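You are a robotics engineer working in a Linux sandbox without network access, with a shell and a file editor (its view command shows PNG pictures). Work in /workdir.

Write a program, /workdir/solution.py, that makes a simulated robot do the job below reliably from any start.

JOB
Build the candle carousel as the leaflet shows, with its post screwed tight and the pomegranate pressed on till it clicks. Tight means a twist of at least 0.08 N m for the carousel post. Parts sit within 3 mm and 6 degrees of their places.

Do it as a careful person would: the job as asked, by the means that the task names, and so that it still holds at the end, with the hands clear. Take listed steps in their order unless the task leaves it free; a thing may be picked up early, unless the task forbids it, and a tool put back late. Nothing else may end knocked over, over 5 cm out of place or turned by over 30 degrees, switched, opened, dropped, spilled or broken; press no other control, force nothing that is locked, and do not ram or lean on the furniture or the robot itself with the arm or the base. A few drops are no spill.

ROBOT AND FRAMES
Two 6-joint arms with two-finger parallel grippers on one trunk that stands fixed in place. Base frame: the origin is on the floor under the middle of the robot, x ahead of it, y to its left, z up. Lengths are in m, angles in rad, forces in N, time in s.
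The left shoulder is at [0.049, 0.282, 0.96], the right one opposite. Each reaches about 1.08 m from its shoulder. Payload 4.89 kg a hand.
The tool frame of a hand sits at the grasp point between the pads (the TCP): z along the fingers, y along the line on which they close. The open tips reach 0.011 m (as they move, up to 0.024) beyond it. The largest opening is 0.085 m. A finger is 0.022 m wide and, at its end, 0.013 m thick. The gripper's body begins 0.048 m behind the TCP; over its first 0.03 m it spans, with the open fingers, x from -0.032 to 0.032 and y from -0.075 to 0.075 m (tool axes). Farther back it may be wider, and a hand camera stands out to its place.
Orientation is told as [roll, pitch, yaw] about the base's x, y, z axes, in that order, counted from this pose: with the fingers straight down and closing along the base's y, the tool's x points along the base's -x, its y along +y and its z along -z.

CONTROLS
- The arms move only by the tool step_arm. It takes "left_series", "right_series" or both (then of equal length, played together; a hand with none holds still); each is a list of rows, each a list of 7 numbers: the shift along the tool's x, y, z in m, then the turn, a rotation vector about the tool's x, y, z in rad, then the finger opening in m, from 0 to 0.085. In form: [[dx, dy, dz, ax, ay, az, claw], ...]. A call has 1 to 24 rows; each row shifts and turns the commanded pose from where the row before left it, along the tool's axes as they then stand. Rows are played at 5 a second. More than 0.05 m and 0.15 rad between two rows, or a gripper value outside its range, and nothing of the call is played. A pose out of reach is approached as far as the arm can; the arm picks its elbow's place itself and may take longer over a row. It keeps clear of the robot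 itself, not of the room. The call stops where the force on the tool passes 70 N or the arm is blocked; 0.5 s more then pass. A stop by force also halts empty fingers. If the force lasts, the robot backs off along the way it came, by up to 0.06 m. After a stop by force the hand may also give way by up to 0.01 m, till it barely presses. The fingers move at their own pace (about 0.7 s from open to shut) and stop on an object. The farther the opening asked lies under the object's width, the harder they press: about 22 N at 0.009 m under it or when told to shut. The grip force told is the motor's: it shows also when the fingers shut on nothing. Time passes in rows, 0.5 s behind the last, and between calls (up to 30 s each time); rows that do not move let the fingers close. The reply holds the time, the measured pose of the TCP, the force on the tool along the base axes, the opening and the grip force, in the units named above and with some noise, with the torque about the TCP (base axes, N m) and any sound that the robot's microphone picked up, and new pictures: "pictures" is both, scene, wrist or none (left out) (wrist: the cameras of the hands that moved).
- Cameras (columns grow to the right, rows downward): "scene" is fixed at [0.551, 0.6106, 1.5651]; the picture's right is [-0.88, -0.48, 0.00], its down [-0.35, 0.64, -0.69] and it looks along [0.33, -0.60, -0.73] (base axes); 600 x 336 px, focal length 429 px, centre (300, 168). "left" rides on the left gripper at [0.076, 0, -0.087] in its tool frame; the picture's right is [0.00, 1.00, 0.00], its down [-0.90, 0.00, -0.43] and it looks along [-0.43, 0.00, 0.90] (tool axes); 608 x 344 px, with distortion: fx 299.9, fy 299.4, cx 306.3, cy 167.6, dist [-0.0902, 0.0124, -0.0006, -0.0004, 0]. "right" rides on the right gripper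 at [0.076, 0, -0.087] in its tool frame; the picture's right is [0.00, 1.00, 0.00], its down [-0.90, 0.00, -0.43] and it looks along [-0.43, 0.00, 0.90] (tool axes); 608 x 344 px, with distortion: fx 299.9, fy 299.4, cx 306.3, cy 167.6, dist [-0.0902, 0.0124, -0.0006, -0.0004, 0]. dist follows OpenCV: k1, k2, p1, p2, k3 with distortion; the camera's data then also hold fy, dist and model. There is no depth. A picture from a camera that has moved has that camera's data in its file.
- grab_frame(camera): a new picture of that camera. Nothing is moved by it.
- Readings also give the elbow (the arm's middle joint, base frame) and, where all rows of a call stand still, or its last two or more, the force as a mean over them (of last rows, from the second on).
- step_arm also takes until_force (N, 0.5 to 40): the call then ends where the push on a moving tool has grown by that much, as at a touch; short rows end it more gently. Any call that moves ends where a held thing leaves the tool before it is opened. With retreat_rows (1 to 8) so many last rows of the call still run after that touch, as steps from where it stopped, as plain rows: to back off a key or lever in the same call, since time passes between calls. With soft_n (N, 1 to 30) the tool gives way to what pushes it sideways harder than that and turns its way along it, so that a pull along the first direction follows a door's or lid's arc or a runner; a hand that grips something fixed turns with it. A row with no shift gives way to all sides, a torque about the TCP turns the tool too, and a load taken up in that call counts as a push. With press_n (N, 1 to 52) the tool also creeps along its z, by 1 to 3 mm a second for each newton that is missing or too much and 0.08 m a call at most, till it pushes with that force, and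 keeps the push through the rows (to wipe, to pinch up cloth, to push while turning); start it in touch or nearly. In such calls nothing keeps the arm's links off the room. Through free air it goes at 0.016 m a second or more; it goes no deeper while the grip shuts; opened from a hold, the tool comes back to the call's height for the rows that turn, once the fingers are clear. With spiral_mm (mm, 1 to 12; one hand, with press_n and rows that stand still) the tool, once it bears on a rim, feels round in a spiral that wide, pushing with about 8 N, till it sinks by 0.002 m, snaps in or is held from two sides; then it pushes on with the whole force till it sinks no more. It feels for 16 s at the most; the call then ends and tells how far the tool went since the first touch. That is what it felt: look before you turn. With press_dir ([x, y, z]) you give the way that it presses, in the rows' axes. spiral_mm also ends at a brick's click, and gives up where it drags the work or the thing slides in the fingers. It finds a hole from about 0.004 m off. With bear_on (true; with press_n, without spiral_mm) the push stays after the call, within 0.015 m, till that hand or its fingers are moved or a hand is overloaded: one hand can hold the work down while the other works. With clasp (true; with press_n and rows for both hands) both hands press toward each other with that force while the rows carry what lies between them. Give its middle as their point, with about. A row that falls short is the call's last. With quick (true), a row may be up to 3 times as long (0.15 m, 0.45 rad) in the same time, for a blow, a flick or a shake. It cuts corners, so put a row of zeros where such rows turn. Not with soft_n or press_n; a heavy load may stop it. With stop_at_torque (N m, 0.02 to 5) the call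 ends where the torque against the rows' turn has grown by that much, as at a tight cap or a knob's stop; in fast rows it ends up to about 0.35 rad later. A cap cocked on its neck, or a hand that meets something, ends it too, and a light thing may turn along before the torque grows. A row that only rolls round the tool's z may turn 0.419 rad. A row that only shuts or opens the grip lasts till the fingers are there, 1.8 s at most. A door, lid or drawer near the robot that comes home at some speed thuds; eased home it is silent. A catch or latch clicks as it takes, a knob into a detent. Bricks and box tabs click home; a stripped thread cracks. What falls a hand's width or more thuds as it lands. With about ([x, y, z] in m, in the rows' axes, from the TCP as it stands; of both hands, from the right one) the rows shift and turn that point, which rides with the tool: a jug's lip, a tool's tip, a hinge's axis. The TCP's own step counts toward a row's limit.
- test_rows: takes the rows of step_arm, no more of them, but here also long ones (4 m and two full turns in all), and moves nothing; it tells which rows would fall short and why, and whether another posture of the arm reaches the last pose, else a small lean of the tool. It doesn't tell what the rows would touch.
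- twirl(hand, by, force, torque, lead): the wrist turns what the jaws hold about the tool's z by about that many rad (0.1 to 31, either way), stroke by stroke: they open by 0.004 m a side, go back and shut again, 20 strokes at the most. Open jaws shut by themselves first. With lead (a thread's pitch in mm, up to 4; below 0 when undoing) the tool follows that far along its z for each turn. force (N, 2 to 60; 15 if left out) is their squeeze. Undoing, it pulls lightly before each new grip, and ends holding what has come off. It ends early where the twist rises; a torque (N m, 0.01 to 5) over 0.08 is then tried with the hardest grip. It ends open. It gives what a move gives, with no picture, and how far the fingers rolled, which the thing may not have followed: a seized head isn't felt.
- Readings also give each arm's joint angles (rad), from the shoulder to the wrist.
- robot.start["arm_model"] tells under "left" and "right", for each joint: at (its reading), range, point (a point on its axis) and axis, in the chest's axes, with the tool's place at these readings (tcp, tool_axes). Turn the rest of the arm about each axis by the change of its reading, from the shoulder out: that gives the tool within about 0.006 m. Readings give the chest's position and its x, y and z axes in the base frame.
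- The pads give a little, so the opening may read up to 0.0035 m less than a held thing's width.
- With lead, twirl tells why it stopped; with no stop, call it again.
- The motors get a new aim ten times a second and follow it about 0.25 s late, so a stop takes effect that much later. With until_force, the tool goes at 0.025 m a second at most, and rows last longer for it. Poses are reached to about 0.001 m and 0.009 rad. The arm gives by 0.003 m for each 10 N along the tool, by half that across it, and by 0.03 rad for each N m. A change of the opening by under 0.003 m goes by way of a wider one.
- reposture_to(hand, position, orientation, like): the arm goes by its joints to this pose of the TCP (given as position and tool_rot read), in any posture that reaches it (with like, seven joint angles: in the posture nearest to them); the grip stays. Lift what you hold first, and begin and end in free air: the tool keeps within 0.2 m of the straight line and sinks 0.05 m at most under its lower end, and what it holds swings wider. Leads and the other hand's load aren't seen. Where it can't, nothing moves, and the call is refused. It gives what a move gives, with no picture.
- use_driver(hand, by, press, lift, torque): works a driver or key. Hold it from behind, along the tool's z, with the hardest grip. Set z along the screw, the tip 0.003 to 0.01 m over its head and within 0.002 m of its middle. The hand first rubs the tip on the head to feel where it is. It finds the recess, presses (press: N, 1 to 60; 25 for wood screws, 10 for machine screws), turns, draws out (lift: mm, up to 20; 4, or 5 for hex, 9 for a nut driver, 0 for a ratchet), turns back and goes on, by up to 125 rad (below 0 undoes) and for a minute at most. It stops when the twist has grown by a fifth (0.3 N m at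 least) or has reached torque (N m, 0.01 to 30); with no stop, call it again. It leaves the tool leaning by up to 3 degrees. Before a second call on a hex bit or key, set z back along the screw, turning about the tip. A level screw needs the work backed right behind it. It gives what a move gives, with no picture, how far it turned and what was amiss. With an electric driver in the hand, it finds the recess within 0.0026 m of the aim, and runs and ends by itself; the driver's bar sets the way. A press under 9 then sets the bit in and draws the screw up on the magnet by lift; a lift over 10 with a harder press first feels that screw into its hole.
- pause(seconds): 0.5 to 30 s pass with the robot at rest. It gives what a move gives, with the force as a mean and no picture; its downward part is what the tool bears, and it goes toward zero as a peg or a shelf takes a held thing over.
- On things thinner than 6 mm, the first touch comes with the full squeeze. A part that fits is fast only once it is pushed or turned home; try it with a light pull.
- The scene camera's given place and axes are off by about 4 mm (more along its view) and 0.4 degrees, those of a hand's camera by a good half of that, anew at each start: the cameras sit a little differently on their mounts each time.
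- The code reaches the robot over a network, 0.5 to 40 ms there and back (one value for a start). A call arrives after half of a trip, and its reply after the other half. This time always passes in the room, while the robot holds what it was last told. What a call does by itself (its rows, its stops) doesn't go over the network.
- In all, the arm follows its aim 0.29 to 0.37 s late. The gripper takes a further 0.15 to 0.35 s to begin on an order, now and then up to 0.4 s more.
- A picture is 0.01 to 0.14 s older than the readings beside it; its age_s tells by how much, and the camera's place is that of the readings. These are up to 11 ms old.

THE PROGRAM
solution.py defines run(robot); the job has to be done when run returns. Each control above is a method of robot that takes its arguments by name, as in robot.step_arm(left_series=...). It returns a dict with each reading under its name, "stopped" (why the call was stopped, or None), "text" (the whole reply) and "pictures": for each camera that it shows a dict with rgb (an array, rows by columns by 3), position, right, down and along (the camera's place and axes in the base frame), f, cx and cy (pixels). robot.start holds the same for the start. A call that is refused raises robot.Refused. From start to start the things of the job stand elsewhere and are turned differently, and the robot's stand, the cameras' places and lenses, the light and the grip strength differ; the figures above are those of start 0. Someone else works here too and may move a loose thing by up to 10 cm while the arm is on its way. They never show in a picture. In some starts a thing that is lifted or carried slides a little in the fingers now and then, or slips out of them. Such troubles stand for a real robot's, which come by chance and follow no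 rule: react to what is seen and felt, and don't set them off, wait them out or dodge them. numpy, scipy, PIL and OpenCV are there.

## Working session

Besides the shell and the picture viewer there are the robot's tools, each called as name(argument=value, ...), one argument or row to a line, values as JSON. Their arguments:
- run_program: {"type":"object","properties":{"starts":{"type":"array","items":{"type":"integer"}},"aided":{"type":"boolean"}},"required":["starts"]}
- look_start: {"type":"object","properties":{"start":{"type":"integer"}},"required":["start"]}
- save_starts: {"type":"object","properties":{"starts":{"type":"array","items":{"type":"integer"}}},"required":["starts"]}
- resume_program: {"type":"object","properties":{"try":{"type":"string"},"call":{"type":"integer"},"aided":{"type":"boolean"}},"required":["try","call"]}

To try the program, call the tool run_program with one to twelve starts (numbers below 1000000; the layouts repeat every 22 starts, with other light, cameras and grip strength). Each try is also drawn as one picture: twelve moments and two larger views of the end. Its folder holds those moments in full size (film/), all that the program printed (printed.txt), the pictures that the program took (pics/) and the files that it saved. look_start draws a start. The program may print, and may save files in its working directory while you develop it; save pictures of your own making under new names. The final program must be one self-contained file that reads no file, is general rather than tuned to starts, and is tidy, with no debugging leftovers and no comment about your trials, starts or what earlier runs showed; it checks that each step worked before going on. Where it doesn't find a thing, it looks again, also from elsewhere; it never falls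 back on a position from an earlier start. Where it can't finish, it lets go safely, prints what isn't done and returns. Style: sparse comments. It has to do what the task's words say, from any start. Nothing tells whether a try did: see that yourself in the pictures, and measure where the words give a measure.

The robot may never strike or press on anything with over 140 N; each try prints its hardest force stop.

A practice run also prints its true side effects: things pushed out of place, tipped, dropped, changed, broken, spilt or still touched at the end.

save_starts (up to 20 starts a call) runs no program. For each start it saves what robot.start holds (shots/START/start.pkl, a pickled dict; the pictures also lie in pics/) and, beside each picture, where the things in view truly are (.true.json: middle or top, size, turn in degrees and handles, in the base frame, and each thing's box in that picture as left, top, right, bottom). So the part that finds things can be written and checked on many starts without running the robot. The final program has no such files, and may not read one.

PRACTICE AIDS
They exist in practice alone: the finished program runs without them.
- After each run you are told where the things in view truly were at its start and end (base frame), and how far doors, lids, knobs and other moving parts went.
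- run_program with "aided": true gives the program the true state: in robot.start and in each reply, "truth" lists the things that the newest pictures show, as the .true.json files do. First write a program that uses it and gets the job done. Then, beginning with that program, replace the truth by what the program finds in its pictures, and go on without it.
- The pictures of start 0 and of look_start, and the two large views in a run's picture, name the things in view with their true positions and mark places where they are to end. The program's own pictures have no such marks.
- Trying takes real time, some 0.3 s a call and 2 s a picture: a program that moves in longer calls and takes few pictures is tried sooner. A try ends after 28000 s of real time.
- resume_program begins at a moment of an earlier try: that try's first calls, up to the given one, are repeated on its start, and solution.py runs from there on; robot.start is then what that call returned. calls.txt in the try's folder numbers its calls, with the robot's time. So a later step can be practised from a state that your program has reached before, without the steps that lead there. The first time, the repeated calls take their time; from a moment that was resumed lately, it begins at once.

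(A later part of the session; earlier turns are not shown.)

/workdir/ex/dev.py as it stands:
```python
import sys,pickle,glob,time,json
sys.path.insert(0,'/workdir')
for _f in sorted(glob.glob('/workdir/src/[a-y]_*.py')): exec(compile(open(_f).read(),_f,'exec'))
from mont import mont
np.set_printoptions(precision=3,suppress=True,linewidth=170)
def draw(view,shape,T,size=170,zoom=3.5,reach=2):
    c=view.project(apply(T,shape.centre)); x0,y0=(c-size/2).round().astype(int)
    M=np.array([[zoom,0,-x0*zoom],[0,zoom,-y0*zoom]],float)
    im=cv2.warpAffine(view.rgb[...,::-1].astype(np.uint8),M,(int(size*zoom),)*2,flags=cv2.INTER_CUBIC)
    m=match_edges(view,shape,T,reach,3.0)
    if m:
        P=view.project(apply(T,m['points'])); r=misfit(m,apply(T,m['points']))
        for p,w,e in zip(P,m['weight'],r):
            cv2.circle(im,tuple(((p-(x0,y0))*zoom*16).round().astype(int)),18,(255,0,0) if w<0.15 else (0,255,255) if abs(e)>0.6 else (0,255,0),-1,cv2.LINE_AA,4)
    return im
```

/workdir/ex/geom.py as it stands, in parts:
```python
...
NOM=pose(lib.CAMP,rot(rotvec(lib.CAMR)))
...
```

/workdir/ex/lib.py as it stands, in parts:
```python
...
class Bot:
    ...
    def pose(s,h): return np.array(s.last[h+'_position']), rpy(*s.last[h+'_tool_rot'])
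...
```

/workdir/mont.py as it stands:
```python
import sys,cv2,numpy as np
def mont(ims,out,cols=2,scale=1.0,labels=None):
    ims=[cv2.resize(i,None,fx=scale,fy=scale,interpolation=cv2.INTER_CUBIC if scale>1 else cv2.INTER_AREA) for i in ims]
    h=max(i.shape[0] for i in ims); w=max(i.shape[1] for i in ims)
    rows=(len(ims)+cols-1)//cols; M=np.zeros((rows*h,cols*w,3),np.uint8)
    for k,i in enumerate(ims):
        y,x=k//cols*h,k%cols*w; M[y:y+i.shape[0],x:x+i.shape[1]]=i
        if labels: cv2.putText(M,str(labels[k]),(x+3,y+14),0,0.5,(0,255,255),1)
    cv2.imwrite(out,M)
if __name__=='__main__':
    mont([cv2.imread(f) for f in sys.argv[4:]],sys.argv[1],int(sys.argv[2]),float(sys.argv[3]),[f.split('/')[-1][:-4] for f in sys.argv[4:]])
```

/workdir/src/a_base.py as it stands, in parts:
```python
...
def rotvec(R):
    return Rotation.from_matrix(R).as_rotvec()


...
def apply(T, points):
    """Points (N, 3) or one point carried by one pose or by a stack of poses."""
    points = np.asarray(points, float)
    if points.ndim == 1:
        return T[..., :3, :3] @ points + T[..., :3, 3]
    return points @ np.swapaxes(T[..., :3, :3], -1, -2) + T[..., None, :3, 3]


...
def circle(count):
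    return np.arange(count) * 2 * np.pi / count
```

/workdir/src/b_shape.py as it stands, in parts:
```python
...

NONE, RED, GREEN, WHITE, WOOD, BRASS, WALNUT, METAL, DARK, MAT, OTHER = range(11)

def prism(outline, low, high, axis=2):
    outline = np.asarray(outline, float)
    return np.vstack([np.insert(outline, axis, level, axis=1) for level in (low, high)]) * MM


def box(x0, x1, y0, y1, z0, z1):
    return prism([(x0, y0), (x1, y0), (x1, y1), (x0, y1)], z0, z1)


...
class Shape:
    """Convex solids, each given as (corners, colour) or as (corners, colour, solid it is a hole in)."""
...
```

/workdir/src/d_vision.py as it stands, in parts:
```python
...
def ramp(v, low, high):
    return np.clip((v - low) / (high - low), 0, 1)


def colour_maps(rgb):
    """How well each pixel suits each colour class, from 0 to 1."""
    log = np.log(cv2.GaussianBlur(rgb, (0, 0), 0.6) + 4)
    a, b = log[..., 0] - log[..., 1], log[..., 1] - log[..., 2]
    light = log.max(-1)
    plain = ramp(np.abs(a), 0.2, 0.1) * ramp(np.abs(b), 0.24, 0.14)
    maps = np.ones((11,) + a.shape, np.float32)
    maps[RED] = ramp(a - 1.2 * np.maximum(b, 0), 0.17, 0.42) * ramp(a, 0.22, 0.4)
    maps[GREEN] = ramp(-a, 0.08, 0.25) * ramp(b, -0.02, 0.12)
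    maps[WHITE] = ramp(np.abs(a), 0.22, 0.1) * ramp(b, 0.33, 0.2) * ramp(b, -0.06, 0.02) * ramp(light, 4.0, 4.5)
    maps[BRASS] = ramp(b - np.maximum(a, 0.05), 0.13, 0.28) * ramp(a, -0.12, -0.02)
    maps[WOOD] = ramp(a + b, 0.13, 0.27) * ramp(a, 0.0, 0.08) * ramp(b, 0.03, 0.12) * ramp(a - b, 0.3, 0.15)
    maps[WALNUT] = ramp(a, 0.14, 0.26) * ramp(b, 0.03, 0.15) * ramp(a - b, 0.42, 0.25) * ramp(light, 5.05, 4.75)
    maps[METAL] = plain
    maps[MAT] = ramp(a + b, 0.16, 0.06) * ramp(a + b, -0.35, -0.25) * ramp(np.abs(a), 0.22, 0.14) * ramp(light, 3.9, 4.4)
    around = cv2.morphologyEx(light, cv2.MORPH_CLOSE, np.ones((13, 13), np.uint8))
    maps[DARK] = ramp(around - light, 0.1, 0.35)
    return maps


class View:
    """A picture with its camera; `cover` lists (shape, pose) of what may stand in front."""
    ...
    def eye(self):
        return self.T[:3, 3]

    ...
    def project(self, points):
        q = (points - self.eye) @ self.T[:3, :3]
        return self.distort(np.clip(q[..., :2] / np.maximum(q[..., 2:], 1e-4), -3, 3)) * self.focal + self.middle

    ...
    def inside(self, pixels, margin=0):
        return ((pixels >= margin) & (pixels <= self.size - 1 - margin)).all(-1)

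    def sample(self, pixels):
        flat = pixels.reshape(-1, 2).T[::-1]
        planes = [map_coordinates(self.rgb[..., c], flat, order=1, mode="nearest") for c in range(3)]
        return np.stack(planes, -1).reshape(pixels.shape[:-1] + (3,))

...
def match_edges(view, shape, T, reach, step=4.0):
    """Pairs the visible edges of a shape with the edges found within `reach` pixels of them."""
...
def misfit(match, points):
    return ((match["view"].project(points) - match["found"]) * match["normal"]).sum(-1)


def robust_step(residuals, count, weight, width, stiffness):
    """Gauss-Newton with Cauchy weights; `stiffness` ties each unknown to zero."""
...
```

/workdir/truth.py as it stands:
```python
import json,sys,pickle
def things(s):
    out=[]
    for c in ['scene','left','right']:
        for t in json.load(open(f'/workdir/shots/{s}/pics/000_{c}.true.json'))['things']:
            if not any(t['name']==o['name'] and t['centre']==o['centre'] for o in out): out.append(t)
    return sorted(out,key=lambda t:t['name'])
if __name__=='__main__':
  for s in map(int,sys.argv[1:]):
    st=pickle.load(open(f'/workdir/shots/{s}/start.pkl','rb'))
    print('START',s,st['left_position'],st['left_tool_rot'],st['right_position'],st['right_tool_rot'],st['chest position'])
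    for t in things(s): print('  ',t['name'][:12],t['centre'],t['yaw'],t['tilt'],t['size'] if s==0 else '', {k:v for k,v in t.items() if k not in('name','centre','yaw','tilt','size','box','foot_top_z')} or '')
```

View /workdir/v.png

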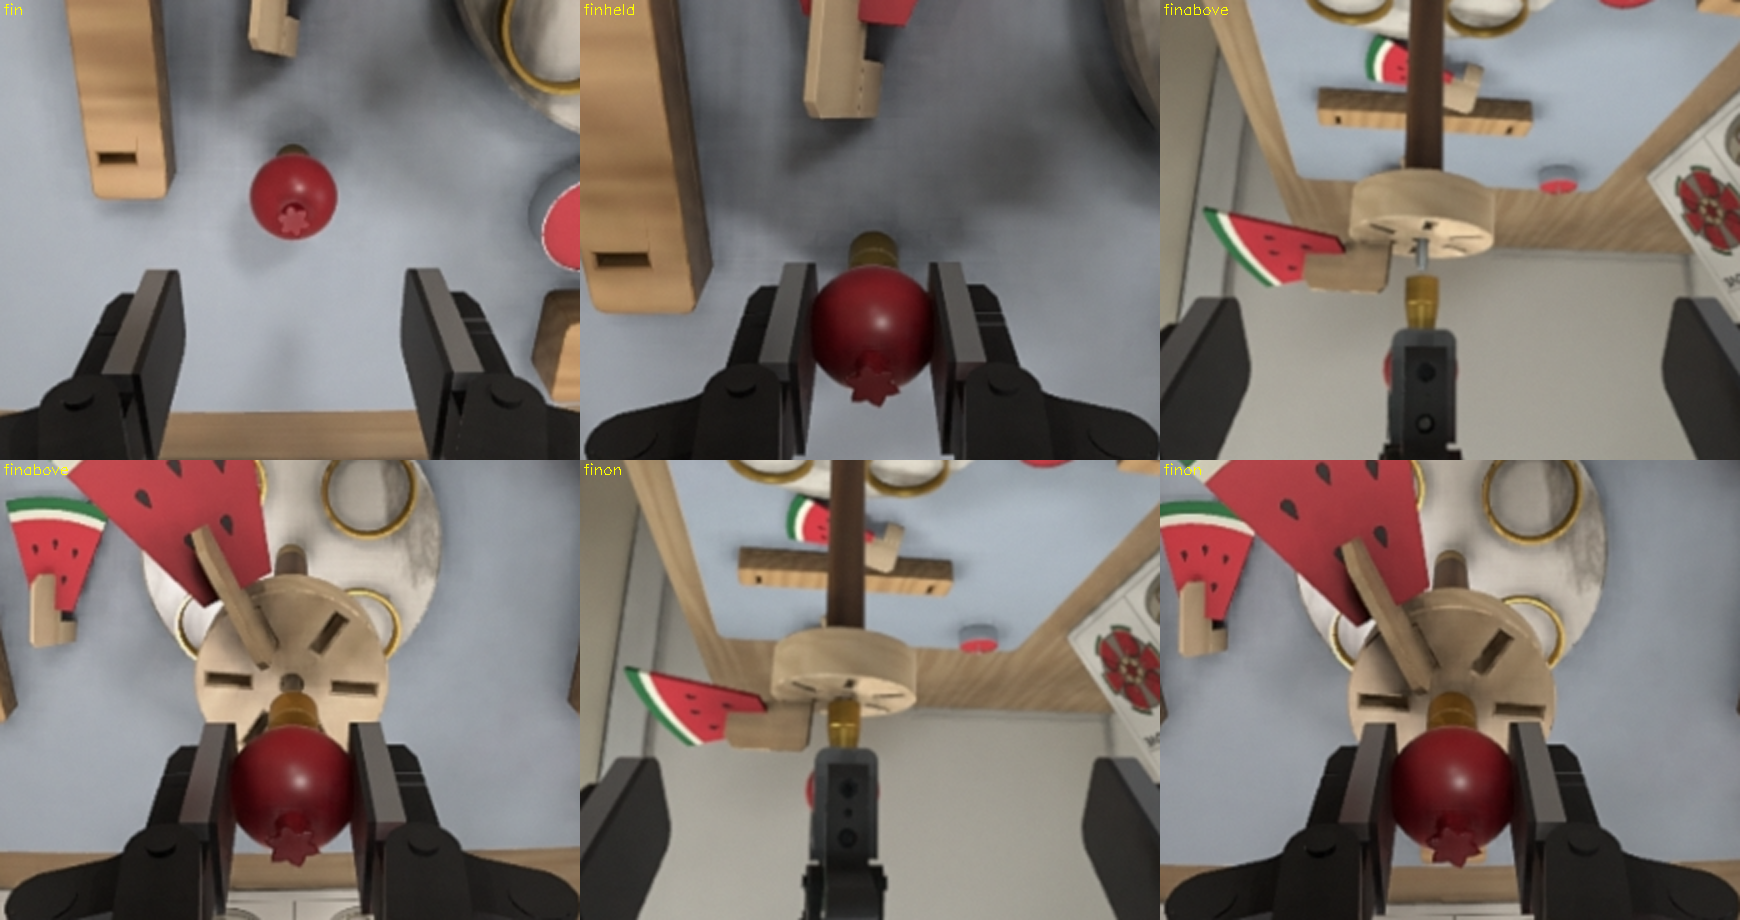

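```bash
cd /workdir; python3 - <<'E'
from truth import things
import numpy as np,pickle
for s in range(22):
    T=things(s); g=lambda n:[t for t in T if n in t['name']]
    b=g('board')[0]; a=np.radians(b['yaw']+90); R=np.array([[np.cos(a),np.sin(a)],[-np.sin(a),np.cos(a)]])
    loc=lambda t:(R@(np.array(t['centre'][:2])-b['centre'][:2])).round(3)
    st=pickle.load(open(f'shots/{s}/start.pkl','rb'))
    print(s,b['centre'],b['yaw'],'leaf',[(list(map(float,loc(t))),t['yaw']-b['yaw']) for t in g('leaflet')],'post',[(loc(t),t['tilt']) for t in g('post')],'foot',[(loc(t),t['yaw']-b['yaw']) for t in g('foot')],len(T),st['chest position'][2])
print(b,g('leaflet'))
print(st['arm_model']['left'])
E
python3 mont.py v.png 4 0.8 $(for s in 2 7 9 13 16 21; do echo shots/$s/pics/000_left.png shots/$s/pics/000_right.png; done) $(for s in 2 7 9 13 16 21 3 4; do echo shots/$s/pics/000_scene.png; done)
```

```text
Traceback (most recent call last):
  File "<stdin>", line 5, in <module>
IndexError: list index out of range
```

View /workdir/v.png

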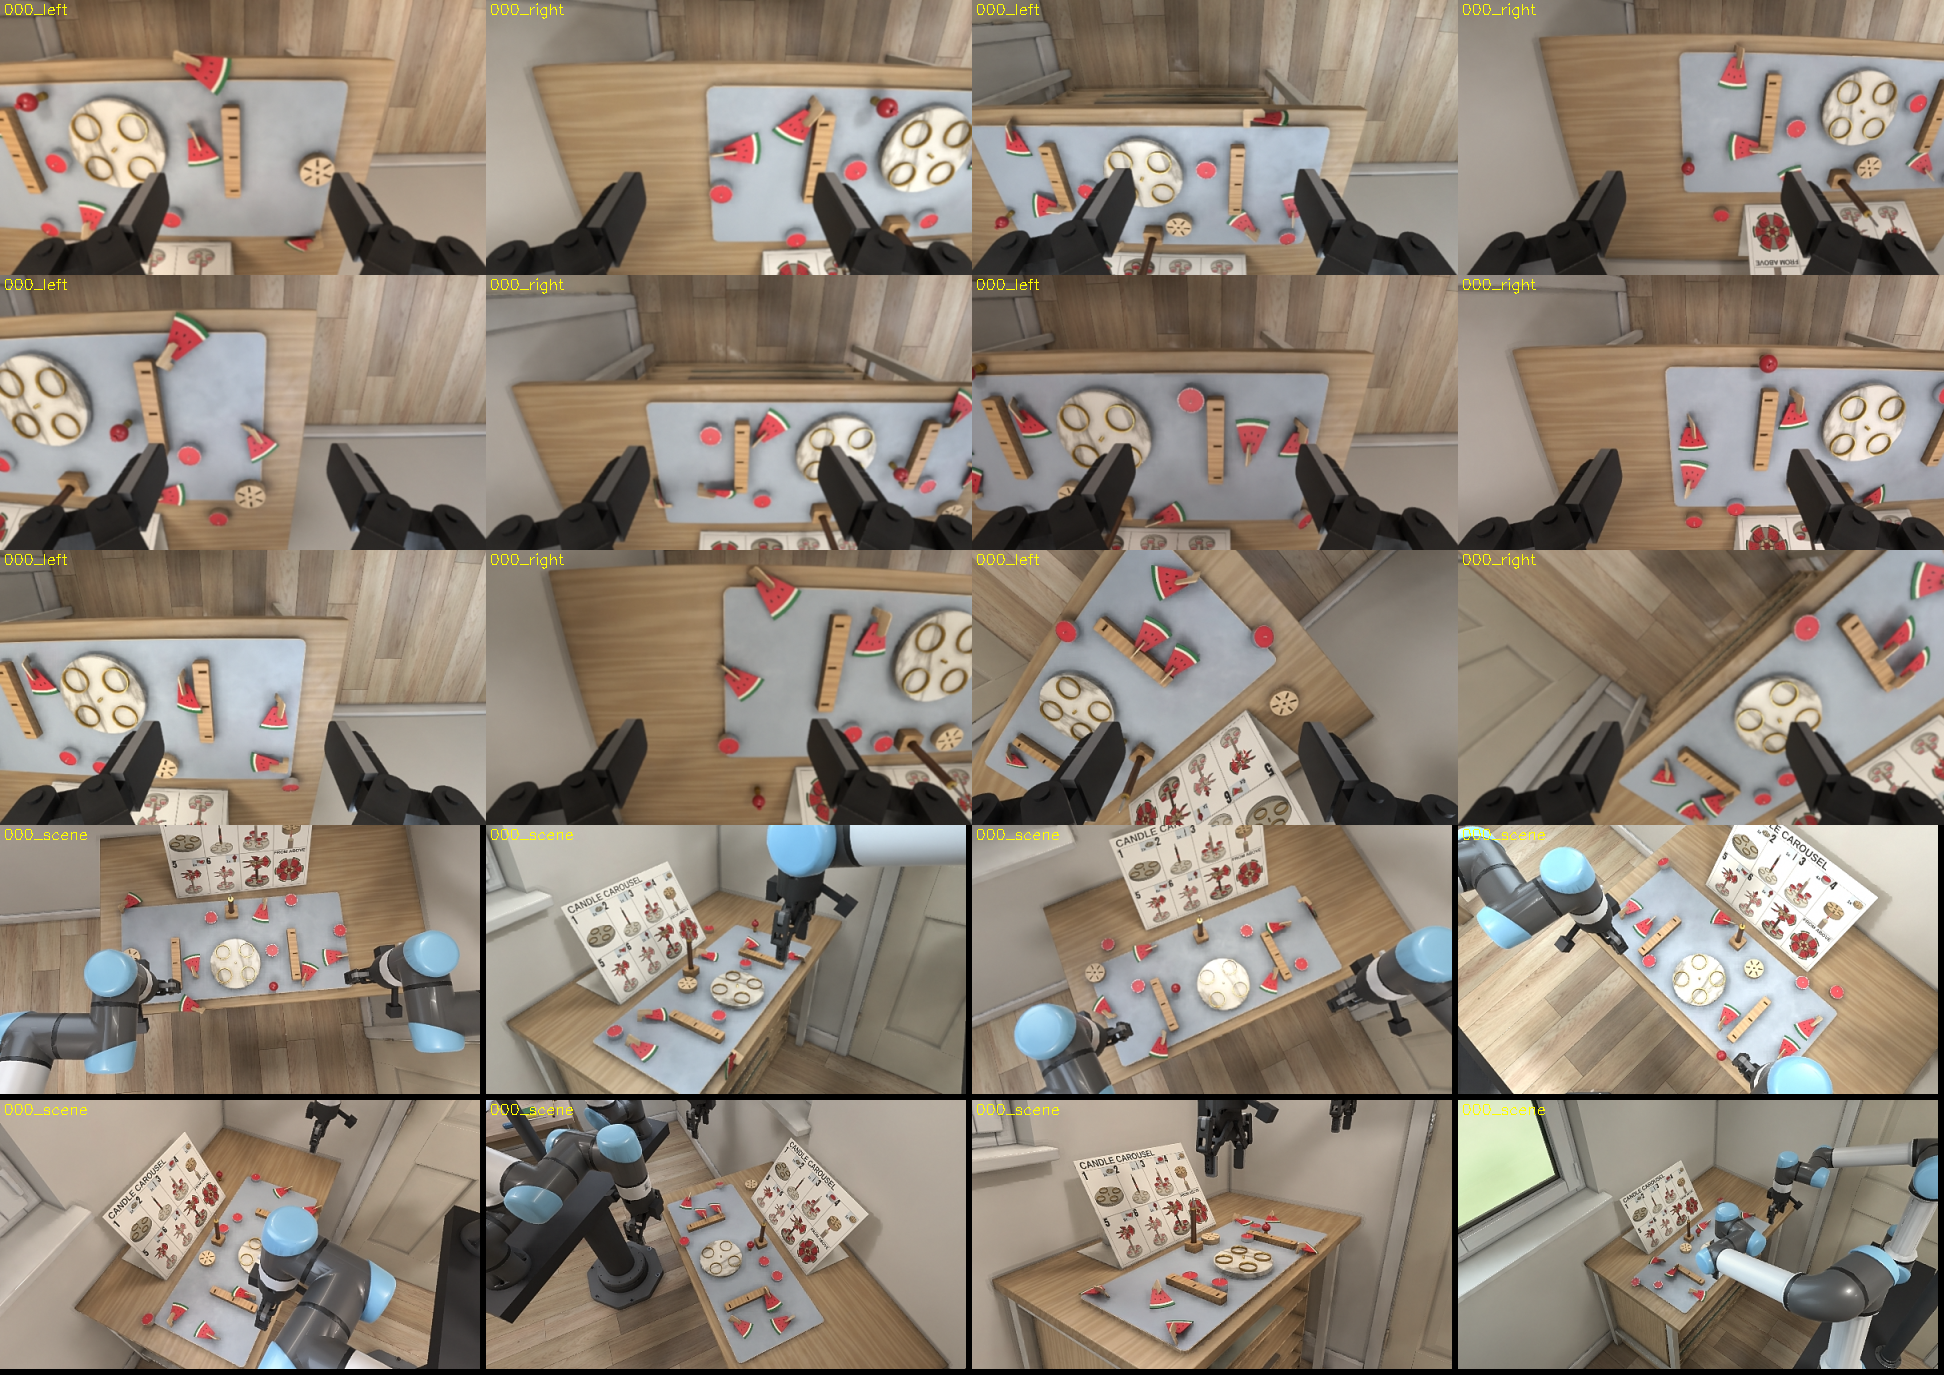

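```bash
cd /workdir; python3 - <<'E'
from truth import things
import numpy as np,pickle
np.set_printoptions(suppress=True)
for s in range(22):
    T=things(s); g=lambda n:[t for t in T if n in t['name']]
    f=g('foot')[0]; a=np.radians(f['yaw']+90); R=np.array([[np.cos(a),np.sin(a)],[-np.sin(a),np.cos(a)]])
    loc=lambda t:list(map(float,(R@(np.array(t['centre'][:2])-f['centre'][:2])).round(3)))
    st=pickle.load(open(f'shots/{s}/start.pkl','rb'))
    print(s,f['centre'],f['yaw'],'leaf',[(loc(t),t['yaw']-f['yaw']) for t in g('leaflet')],'post',[(loc(t),t['tilt']) for t in g('post')],'board',[(loc(t),t['yaw']-f['yaw']) for t in g('board')],len(T),st['chest position'][2])
    if g('leaflet'): lf=g('leaflet')
    if g('board'): b=g('board')
print(b,lf)
print(st['arm_model']['left'])
E
```

```text
Traceback (most recent call last):
  File "<stdin>", line 6, in <module>
IndexError: list index out of range
```

```bash
cd /workdir; cat shots/1/pics/000_scene.true.json | head -c 900; echo; python3 truth.py 1 | head -30; python3 -c "
import pickle
st=pickle.load(open('shots/1/start.pkl','rb')); print(st['arm_model']['left']); print(st.keys())"; cat start0/pics/000_left.json | head -c 900; ls start0 start0/pics
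```

```text
{"time_s": 0.0, "things": [{"name": "red tealight", "centre": [0.902, 0.375, 0.751], "size": [0.038, 0.038, 0.024], "yaw": -27.0, "tilt": 0, "foot_top_z": [0.739, 0.763], "box": [171, 286, 193, 308]}, {"name": "red tealight", "centre": [0.837, 0.339, 0.751], "size": [0.038, 0.038, 0.024], "yaw": 58.0, "tilt": 0, "foot_top_z": [0.739, 0.763], "box": [211, 282, 232, 304]}, {"name": "red tealight", "centre": [0.668, -0.226, 0.751], "size": [0.038, 0.038, 0.024], "yaw": 129.0, "tilt": 0, "foot_top_z": [0.739, 0.763], "box": [374, 127, 389, 141]}, {"name": "red tealight", "centre": [0.753, -0.099, 0.751], "size": [0.038, 0.038, 0.024], "yaw": 67.0, "tilt": 0, "foot_top_z": [0.739, 0.763], "box": [328, 149, 343, 164]}, {"name": "slotted wooden hub", "centre": [0.914, 0.132, 0.748], "size": [0.056, 0.056, 0.018], "yaw": -85.0, "tilt": 0, "foot_top_z": [0.739, 0.757], "box": [223, 192, 248, 216]
START 1 [0.5192, 0.211, 1.0738] [0.0, 0.0, 0.0] [0.5615, -0.2614, 0.9868] [0.0, 0.0, 0.0] [-0.0001, -0.0001, 0.9601]
   carousel boa [0.785, 0.03, 0.746] -90.0 0  
   carousel pos [0.895, 0.03, 0.817] 0.0 0  
   marble carou [0.73, 0.03, 0.753] -90.0 0  
   melon vane [0.921, 0.214, 0.745] -2.0 29  
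   melon vane [0.728, 0.149, 0.748] -2.0 27  
   melon vane [0.81, 0.246, 0.759] 90.0 4  
   melon vane [0.642, -0.112, 0.755] -62.0 11  
   melon vane [0.745, -0.186, 0.759] -90.0 4  
   melon vane [0.775, -0.292, 0.748] -23.0 27  
   pomegranate  [0.899, -0.141, 0.765] 80.0 0  
   red tealight [0.902, 0.375, 0.751] -27.0 0  
   red tealight [0.837, 0.339, 0.751] 58.0 0  
   red tealight [0.668, -0.226, 0.751] 129.0 0  
   red tealight [0.753, -0.099, 0.751] 67.0 0  
   slotted wood [0.914, 0.132, 0.748] -85.0 0  
{'at': [0.15813, 0.0014, 0.0, 1.74707, 1.74847, 1.5708, 0.15795], 'range': [[-2.96706, 2.96706], [-1.65806, 1.95477], [0.0, 0.0], [0.03491, 2.86234], [-1.15192, 4.76475], [-2.96706, 2.96706], [-3.05433, 3.05433]], 'point': [[0.06, 0.42, 0.0], [0.0383, 0.2837, 0.0], [0.0383, 0.2837, 0.0], [0.0595, 0.413, 0.425], [0.4405, 0.3523, 0.3557], [0.4205, 0.2268, 0.3557], [0.5193, 0.2111, 0.2557]], 'axis': [[0.0, 0.0, -1.0], [0.1574, 0.9875, 0.0], [0.0, 0.0, 0.0], [0.1574, 0.9875, 0.0], [-0.1574, -0.9875, 0.0], [0.9875, -0.1574, 0.0], [0.0, 0.0, 1.0]], 'slides': [False, False, False, False, False, False, False], 'tcp': [0.5193, 0.2111, 0.1137], 'tool_axes': [[-1.0, 0.0001, 0.0], [0.0001, 1.0, 0.0], [0.0, 0.0, -1.0]]}
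dict_keys(['stopped', 'text', 'time', 'left_position', 'left_tool_rot', 'left_contact_force', 'left_ft_torque', 'left_gripper_width', 'left_gripper_force', 'left_joint angles', 'left_elbow', 'right_position', 'right_tool_rot', 'right_contact_force', 'right_ft_torque', 'right_gripper_width', 'right_gripper_force', 'right_joint angles', 'right_elbow', 'chest position', 'chest axes', 'pictures', 'arm_model'])
{"position": [0.5023, 0.242, 1.1553], "right": [0.0007, 1.0, 0.0006], "down": [0.9026, -0.0009, 0.4305], "along": [0.4305, 0.0002, -0.9026], "f": 299.9, "cx": 306.3, "cy": 167.6, "fy": 299.4, "dist": [-0.0902, 0.0124, -0.0006, -0.0004, 0], "model": "radial", "age_s": 0.106}start0:
pics

start0/pics:
000_left.json
000_left.png
000_right.json
000_right.png
000_scene.json
000_scene.png
```

```bash
cd /workdir; python3 - <<'E'
from truth import things
import numpy as np,pickle
for s in range(22):
    T=things(s); g=lambda n:[t for t in T if n in t['name']]
    f=g('post')[0]; a=np.radians(-45 if s==21 else 0); R=np.array([[np.cos(a),np.sin(a)],[-np.sin(a),np.cos(a)]])
    loc=lambda t:list(map(float,(R@(np.array(t['centre'][:2])-f['centre'][:2])).round(3)))
    st=pickle.load(open(f'shots/{s}/start.pkl','rb'))
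    print(s,f['centre'],f['tilt'],'leaf',[(loc(t),t['yaw']) for t in g('leaflet')],'foot',[(loc(t),t['yaw']) for t in g('foot')],'board',[(loc(t),t['yaw']) for t in g('board')],len(T),st['chest position'][2])
    if g('leaflet'): lf=g('leaflet')
    if g('board'): b=g('board')
print(b,lf)
E
```

```text
0 [0.945, -0.02, 0.817] 0 leaf [] foot [] board [] 13 0.96
1 [0.895, 0.03, 0.817] 0 leaf [] foot [([-0.165, 0.0], -90.0)] board [([-0.11, 0.0], -90.0)] 15 0.9601
2 [0.895, 0.03, 0.817] 0 leaf [] foot [([-0.165, 0.0], -90.0)] board [([-0.11, 0.0], -90.0)] 15 0.9597
3 [0.895, 0.03, 0.817] 0 leaf [] foot [([-0.165, 0.0], -90.0)] board [([-0.11, 0.0], -90.0)] 15 0.96
4 [0.895, -0.07, 0.817] 0 leaf [] foot [([-0.165, 0.0], -90.0)] board [([-0.11, 0.0], -90.0)] 15 0.9601
5 [0.895, 0.03, 0.817] 0 leaf [] foot [([-0.165, 0.0], -90.0)] board [([-0.11, 0.0], -90.0)] 15 0.96
6 [0.895, 0.03, 0.817] 0 leaf [] foot [([-0.165, 0.0], -90.0)] board [([-0.11, 0.0], -90.0)] 15 0.96
7 [0.895, 0.03, 0.817] 0 leaf [] foot [([-0.165, 0.0], -90.0)] board [([-0.11, 0.0], -90.0)] 15 0.9601
8 [0.895, 0.03, 0.817] 0 leaf [] foot [([-0.165, 0.0], -90.0)] board [([-0.11, 0.0], -90.0)] 15 0.9599
9 [0.895, 0.03, 0.817] 0 leaf [] foot [([-0.165, 0.0], -90.0)] board [([-0.11, 0.0], -90.0)] 15 0.96
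10 [0.895, 0.03, 0.817] 0 leaf [] foot [([-0.165, 0.0], -90.0)] board [([-0.11, 0.0], -90.0)] 15 0.9601
11 [0.895, 0.03, 0.817] 0 leaf [] foot [([-0.165, 0.0], -90.0)] board [([-0.11, 0.0], -90.0)] 15 0.96
12 [0.895, -0.07, 0.817] 0 leaf [] foot [([-0.165, 0.0], -90.0)] board [] 14 0.9599
13 [0.895, 0.03, 0.817] 0 leaf [] foot [([-0.165, 0.0], -90.0)] board [([-0.11, 0.0], -90.0)] 15 0.9601
14 [0.895, 0.03, 0.817] 0 leaf [] foot [([-0.165, 0.0], -90.0)] board [([-0.11, 0.0], -90.0)] 15 0.9601
15 [0.945, -0.02, 0.817] 0 leaf [] foot [([-0.165, 0.0], -90.0)] board [([-0.11, 0.0], -90.0)] 15 0.96
16 [0.895, -0.07, 0.817] 0 leaf [] foot [([-0.165, 0.0], -90.0)] board [([-0.11, 0.0], -90.0)] 15 0.9601
17 [0.895, 0.03, 0.817] 0 leaf [] foot [([-0.165, 0.0], -90.0)] board [([-0.11, 0.0], -90.0)] 15 0.9599
18 [0.895, 0.03, 0.817] 0 leaf [] foot [([-0.165, 0.0], -90.0)] board [([-0.11, 0.0], -90.0)] 15 0.9598
19 [0.895, -0.02, 0.817] 0 leaf [] foot [([-0.165, 0.0], -90.0)] board [([-0.11, 0.0], -90.0)] 15 0.96
20 [0.895, -0.02, 0.817] 0 leaf [] foot [([-0.165, 0.0], -90.0)] board [([-0.11, 0.0], -90.0)] 15 0.9599
21 [0.824, 0.018, 0.817] 0 leaf [] foot [([-0.0, -0.165], -45.0)] board [([0.0, -0.11], -45.0)] 15 0.96Traceback (most recent call last):
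  File "<stdin>", line 11, in <module>
NameError: name 'lf' is not defined. Did you mean: 'f'?
```

```bash
cd /workdir; python3 -c "
import pickle,cv2,numpy as np
from mont import mont
L=pickle.load(open('runs/009_start27/log.pkl','rb'))
g=lambda i:(255*(L[i]['pic']['rgb'][...,::-1]/255.)**0.6).astype(np.uint8)
mont([g(0)[195:344,90:300],g(0)[195:344,330:540],g(10)[170:319,200:410],g(11)[170:319,200:410]],'v.png',2,4.0)
"
```

```text
(no output)
```

View /workdir/v.png

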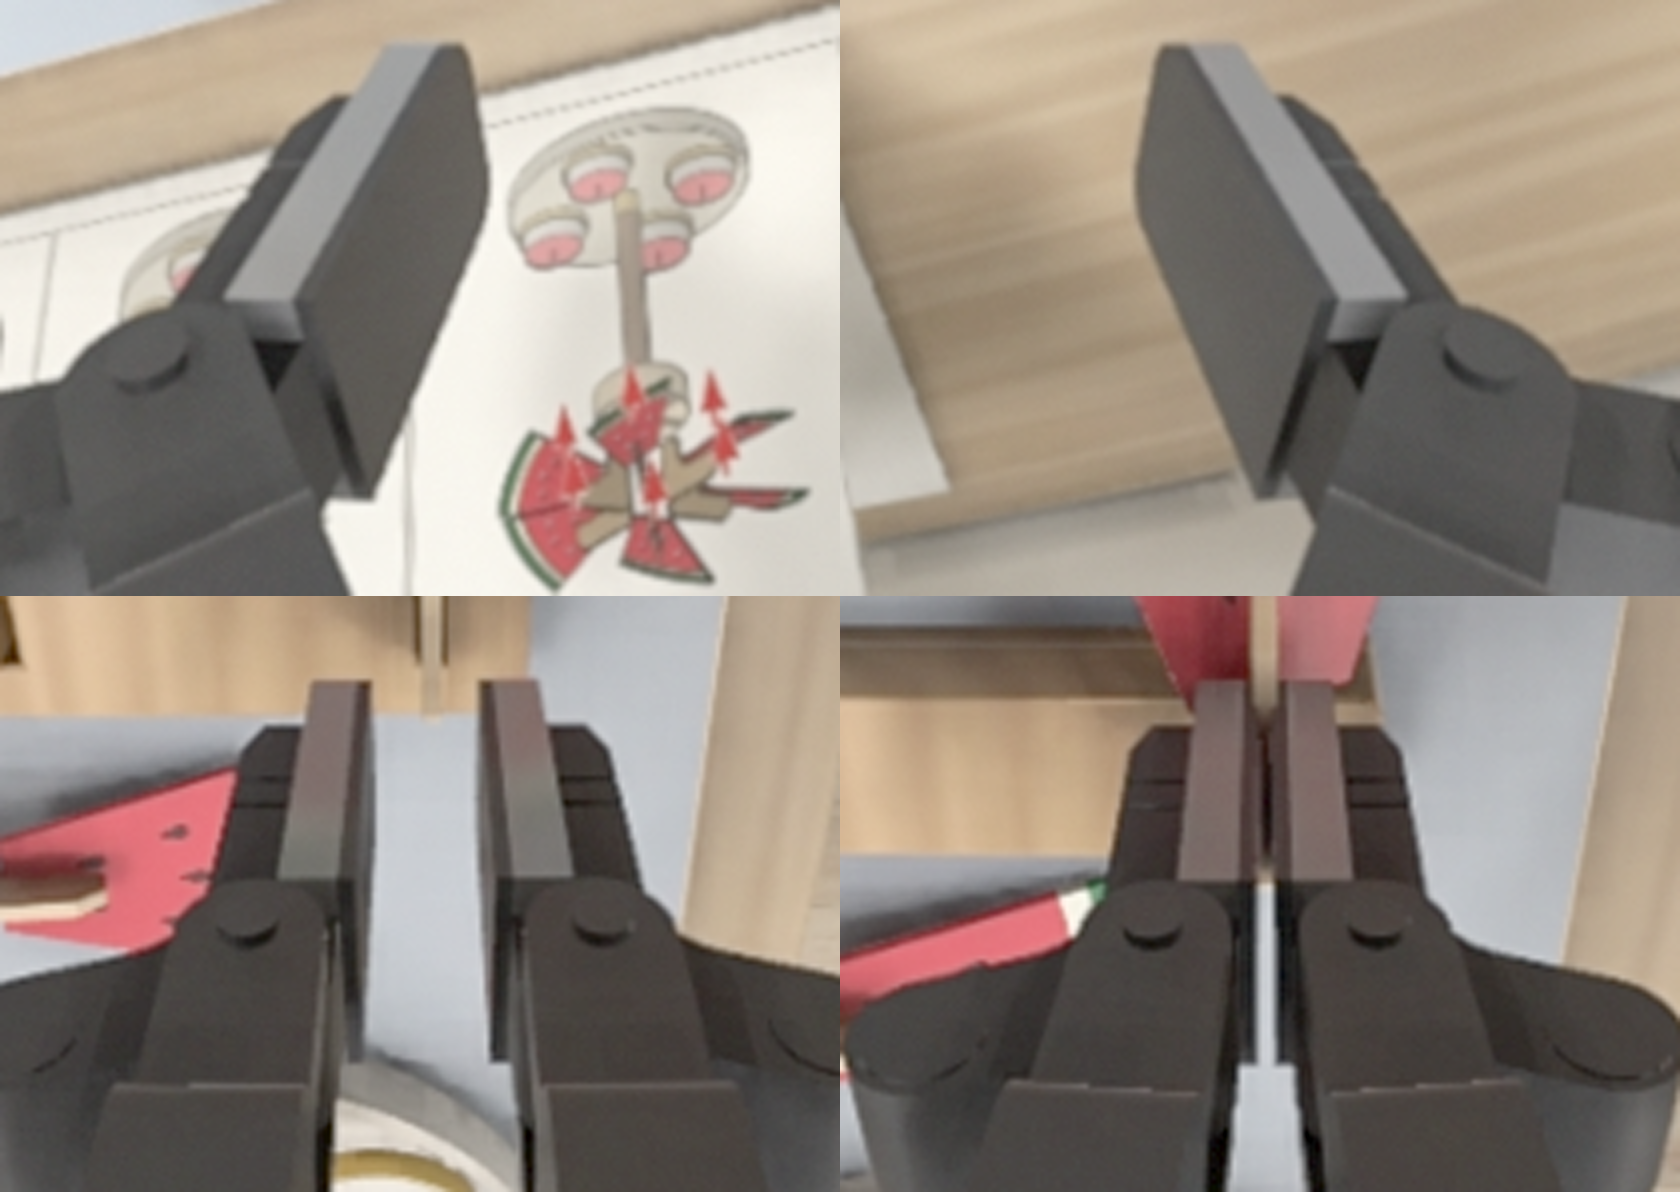

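```bash
cd /workdir; cat > ex/t.py <<'E'
exec(open('/workdir/ex/dev.py').read())
ims=[]
for s in (2,16,15,21):
    st=pickle.load(open(f'shots/{s}/start.pkl','rb'))
    for c in ('right','scene'):
        v=View(st['pictures'][c])
        xs=np.arange(1.4,0.3,-0.003); ys=np.arange(0.6,-0.9,-0.003)
        P=np.stack([*np.meshgrid(xs,ys,indexing='ij'),np.full((len(xs),len(ys)),0.73)],-1)
        px=v.project(P); im=v.sample(px)*v.inside(px)[...,None]; im=np.ascontiguousarray(im[...,::-1]).astype(np.uint8)
        for x in np.arange(0.4,1.4,0.1):
            for y in np.arange(-0.8,0.6,0.1): cv2.circle(im,(int(round((0.6-y)/0.003)),int(round((1.4-x)/0.003))),2 if abs(y)<0.01 or abs(x-1)<0.01 else 1,(255,0,0),-1)
        ims.append(im)
mont(ims,'v.png',4,1.0)
E
python3 ex/t.py
```

```text
(no output)
```

View /workdir/v.png

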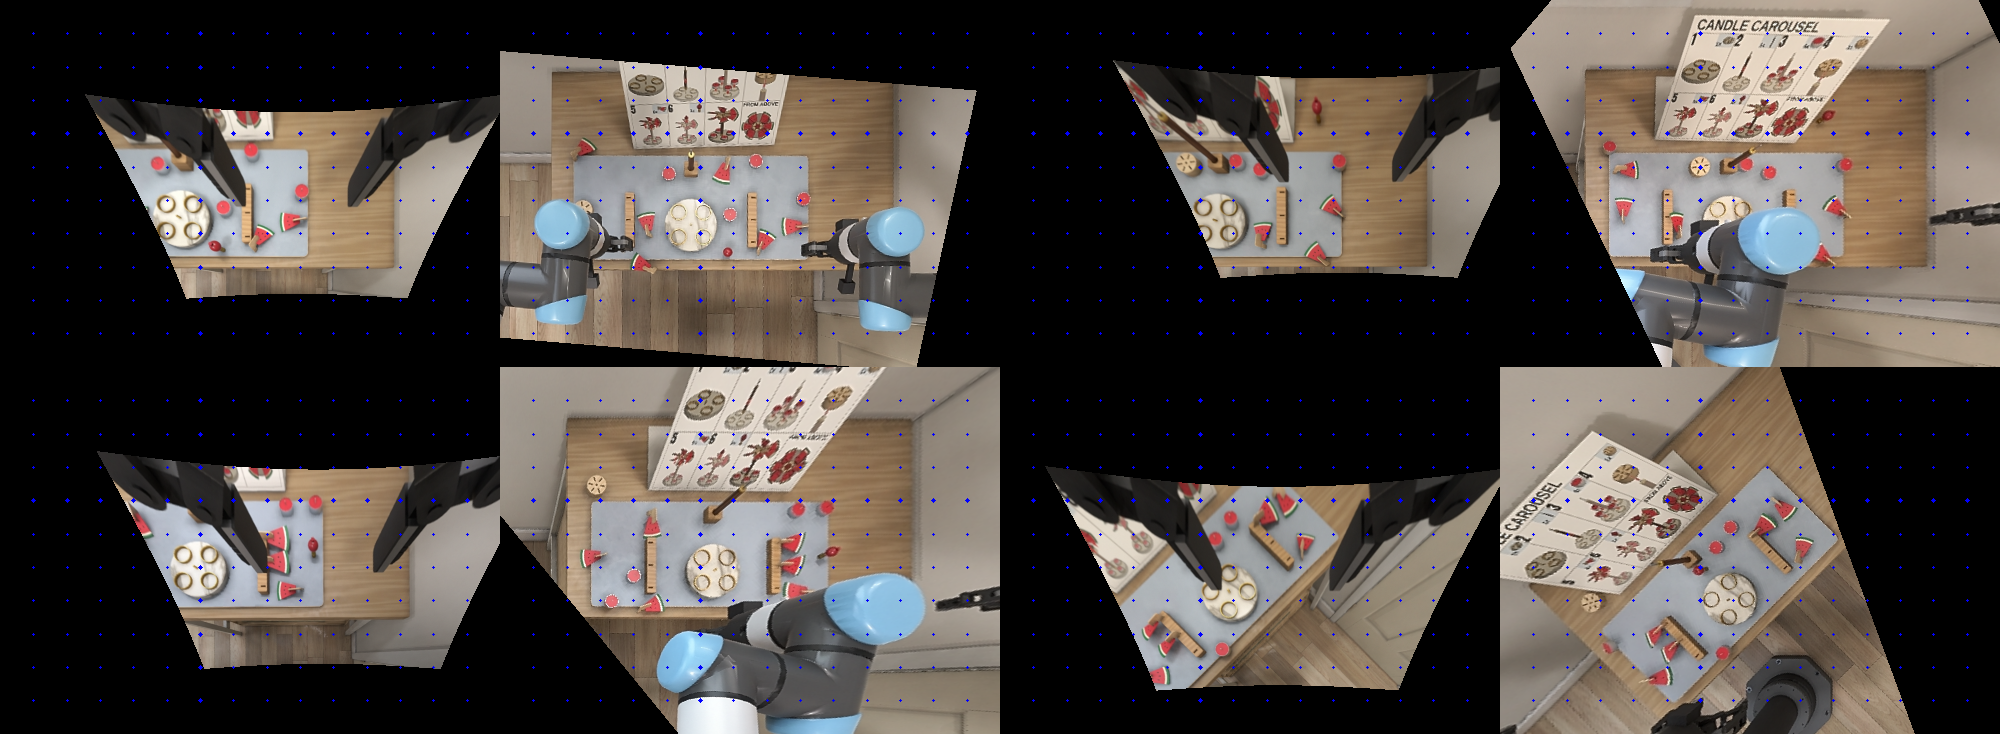

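```bash
cd /workdir; python3 - <<'E'
import re
s=open('src/b_shape.py').read()
s=s.replace("NONE, RED, GREEN, WHITE, WOOD, BRASS, WALNUT, METAL, DARK, MAT, OTHER = range(11)","NONE, RED, GREEN, WHITE, WOOD, BRASS, WALNUT, METAL, DARK, MAT, BLACK, OTHER = range(12)")
open('src/b_shape.py','w').write(s)
s=open('src/d_vision.py').read()
s=s.replace("np.ones((11,)","np.ones((OTHER + 1,)").replace("    return maps\n","    maps[BLACK] = ramp(light, 4.8, 4.3)\n    return maps\n")
open('src/d_vision.py','w').write(s)
E
cat > ex/g4.py <<'E'
exec(open('/workdir/ex/geom.py').read())
def pad_solids(p):
    w,tip,hx,sil,th,ln,c,fx,ft,fz=p; h=w/2; out=[]
    for s in (1,-1):
        F=np.diag([1,s,1])
        o=[(-hx,tip-ln),(hx,tip-ln),(hx,tip-c),(hx-0.29*c,tip-0.29*c),(hx-c,tip),(c-hx,tip),(0.29*c-hx,tip-0.29*c),(-hx,tip-c)]
        out+=[(prism(o,h,h+sil,1)@F,BLACK),(prism(o,h+sil,h+sil+th,1)@F,METAL),(box(-fx,fx,h+sil+th,h+ft,tip-ln,tip-fz)@F,BLACK),(box(-14,14,h+1,h+33,tip-60,tip-ln-0.5)@F,OTHER)]
    return out
V=[View(pickle.load(open(f'shots/{s}/start.pkl','rb'))['pictures'][c]) for s in range(24) for c in ('left','right')]
for v in V: v.T=NOM.copy()
p=np.array([85.2,11,11,1.15,6.35,37.5,2,8,13,3])
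T=[np.eye(4)]*len(V)
sh=Shape(pad_solids(p))
for i,v in enumerate(V):
    for reach in (14,10,6,3,2):
        m=match_edges(v,sh,T[i],reach,3); T0=T[i]
        x=robust_step(lambda x:misfit(m,apply(T0@NOM@pose(x[:3],rot(x[3:]))@inv(NOM),m['points'])),6,m['weight'],reach/3,[1e5]*3+[1e5]*3)
        T[i]=T0@NOM@pose(x[:3],rot(x[3:]))@inv(NOM)
E_=np.array([np.r_[(inv(NOM)@t@NOM)[:3,3],rotvec((inv(NOM)@t@NOM)[:3,:3])] for t in T])*1000
print(E_.mean(0),E_.std(0))
ims=[]
for i in (0,1,10,21):
    v=V[i]; m=match_edges(v,sh,T[i],2,2); P=v.project(apply(T[i],m['points'])); r=misfit(m,apply(T[i],m['points']))
    im=cv2.resize((255*(v.rgb[185:344,100:500,::-1]/255)**0.6).astype(np.uint8),None,fx=2.5,fy=2.5,interpolation=cv2.INTER_CUBIC)
    for q,w,e in zip(P,m['weight'],r): cv2.circle(im,tuple((((q-(100,185)+0.5)*2.5-0.5)*16).round().astype(int)),18,(255,0,0) if w<0.15 else (0,255,255) if abs(e)>0.6 else (0,255,0),-1,cv2.LINE_AA,4)
    ims.append(im)
mont(ims,'v.png',2)
pickle.dump(T,open('ex/padT.pkl','wb'))
E
python3 ex/g4.py
```

```text
[-0.021 -1.517 -0.246 -9.55   0.746 -0.431] [1.096 1.313 3.072 3.754 2.606 3.002]
```

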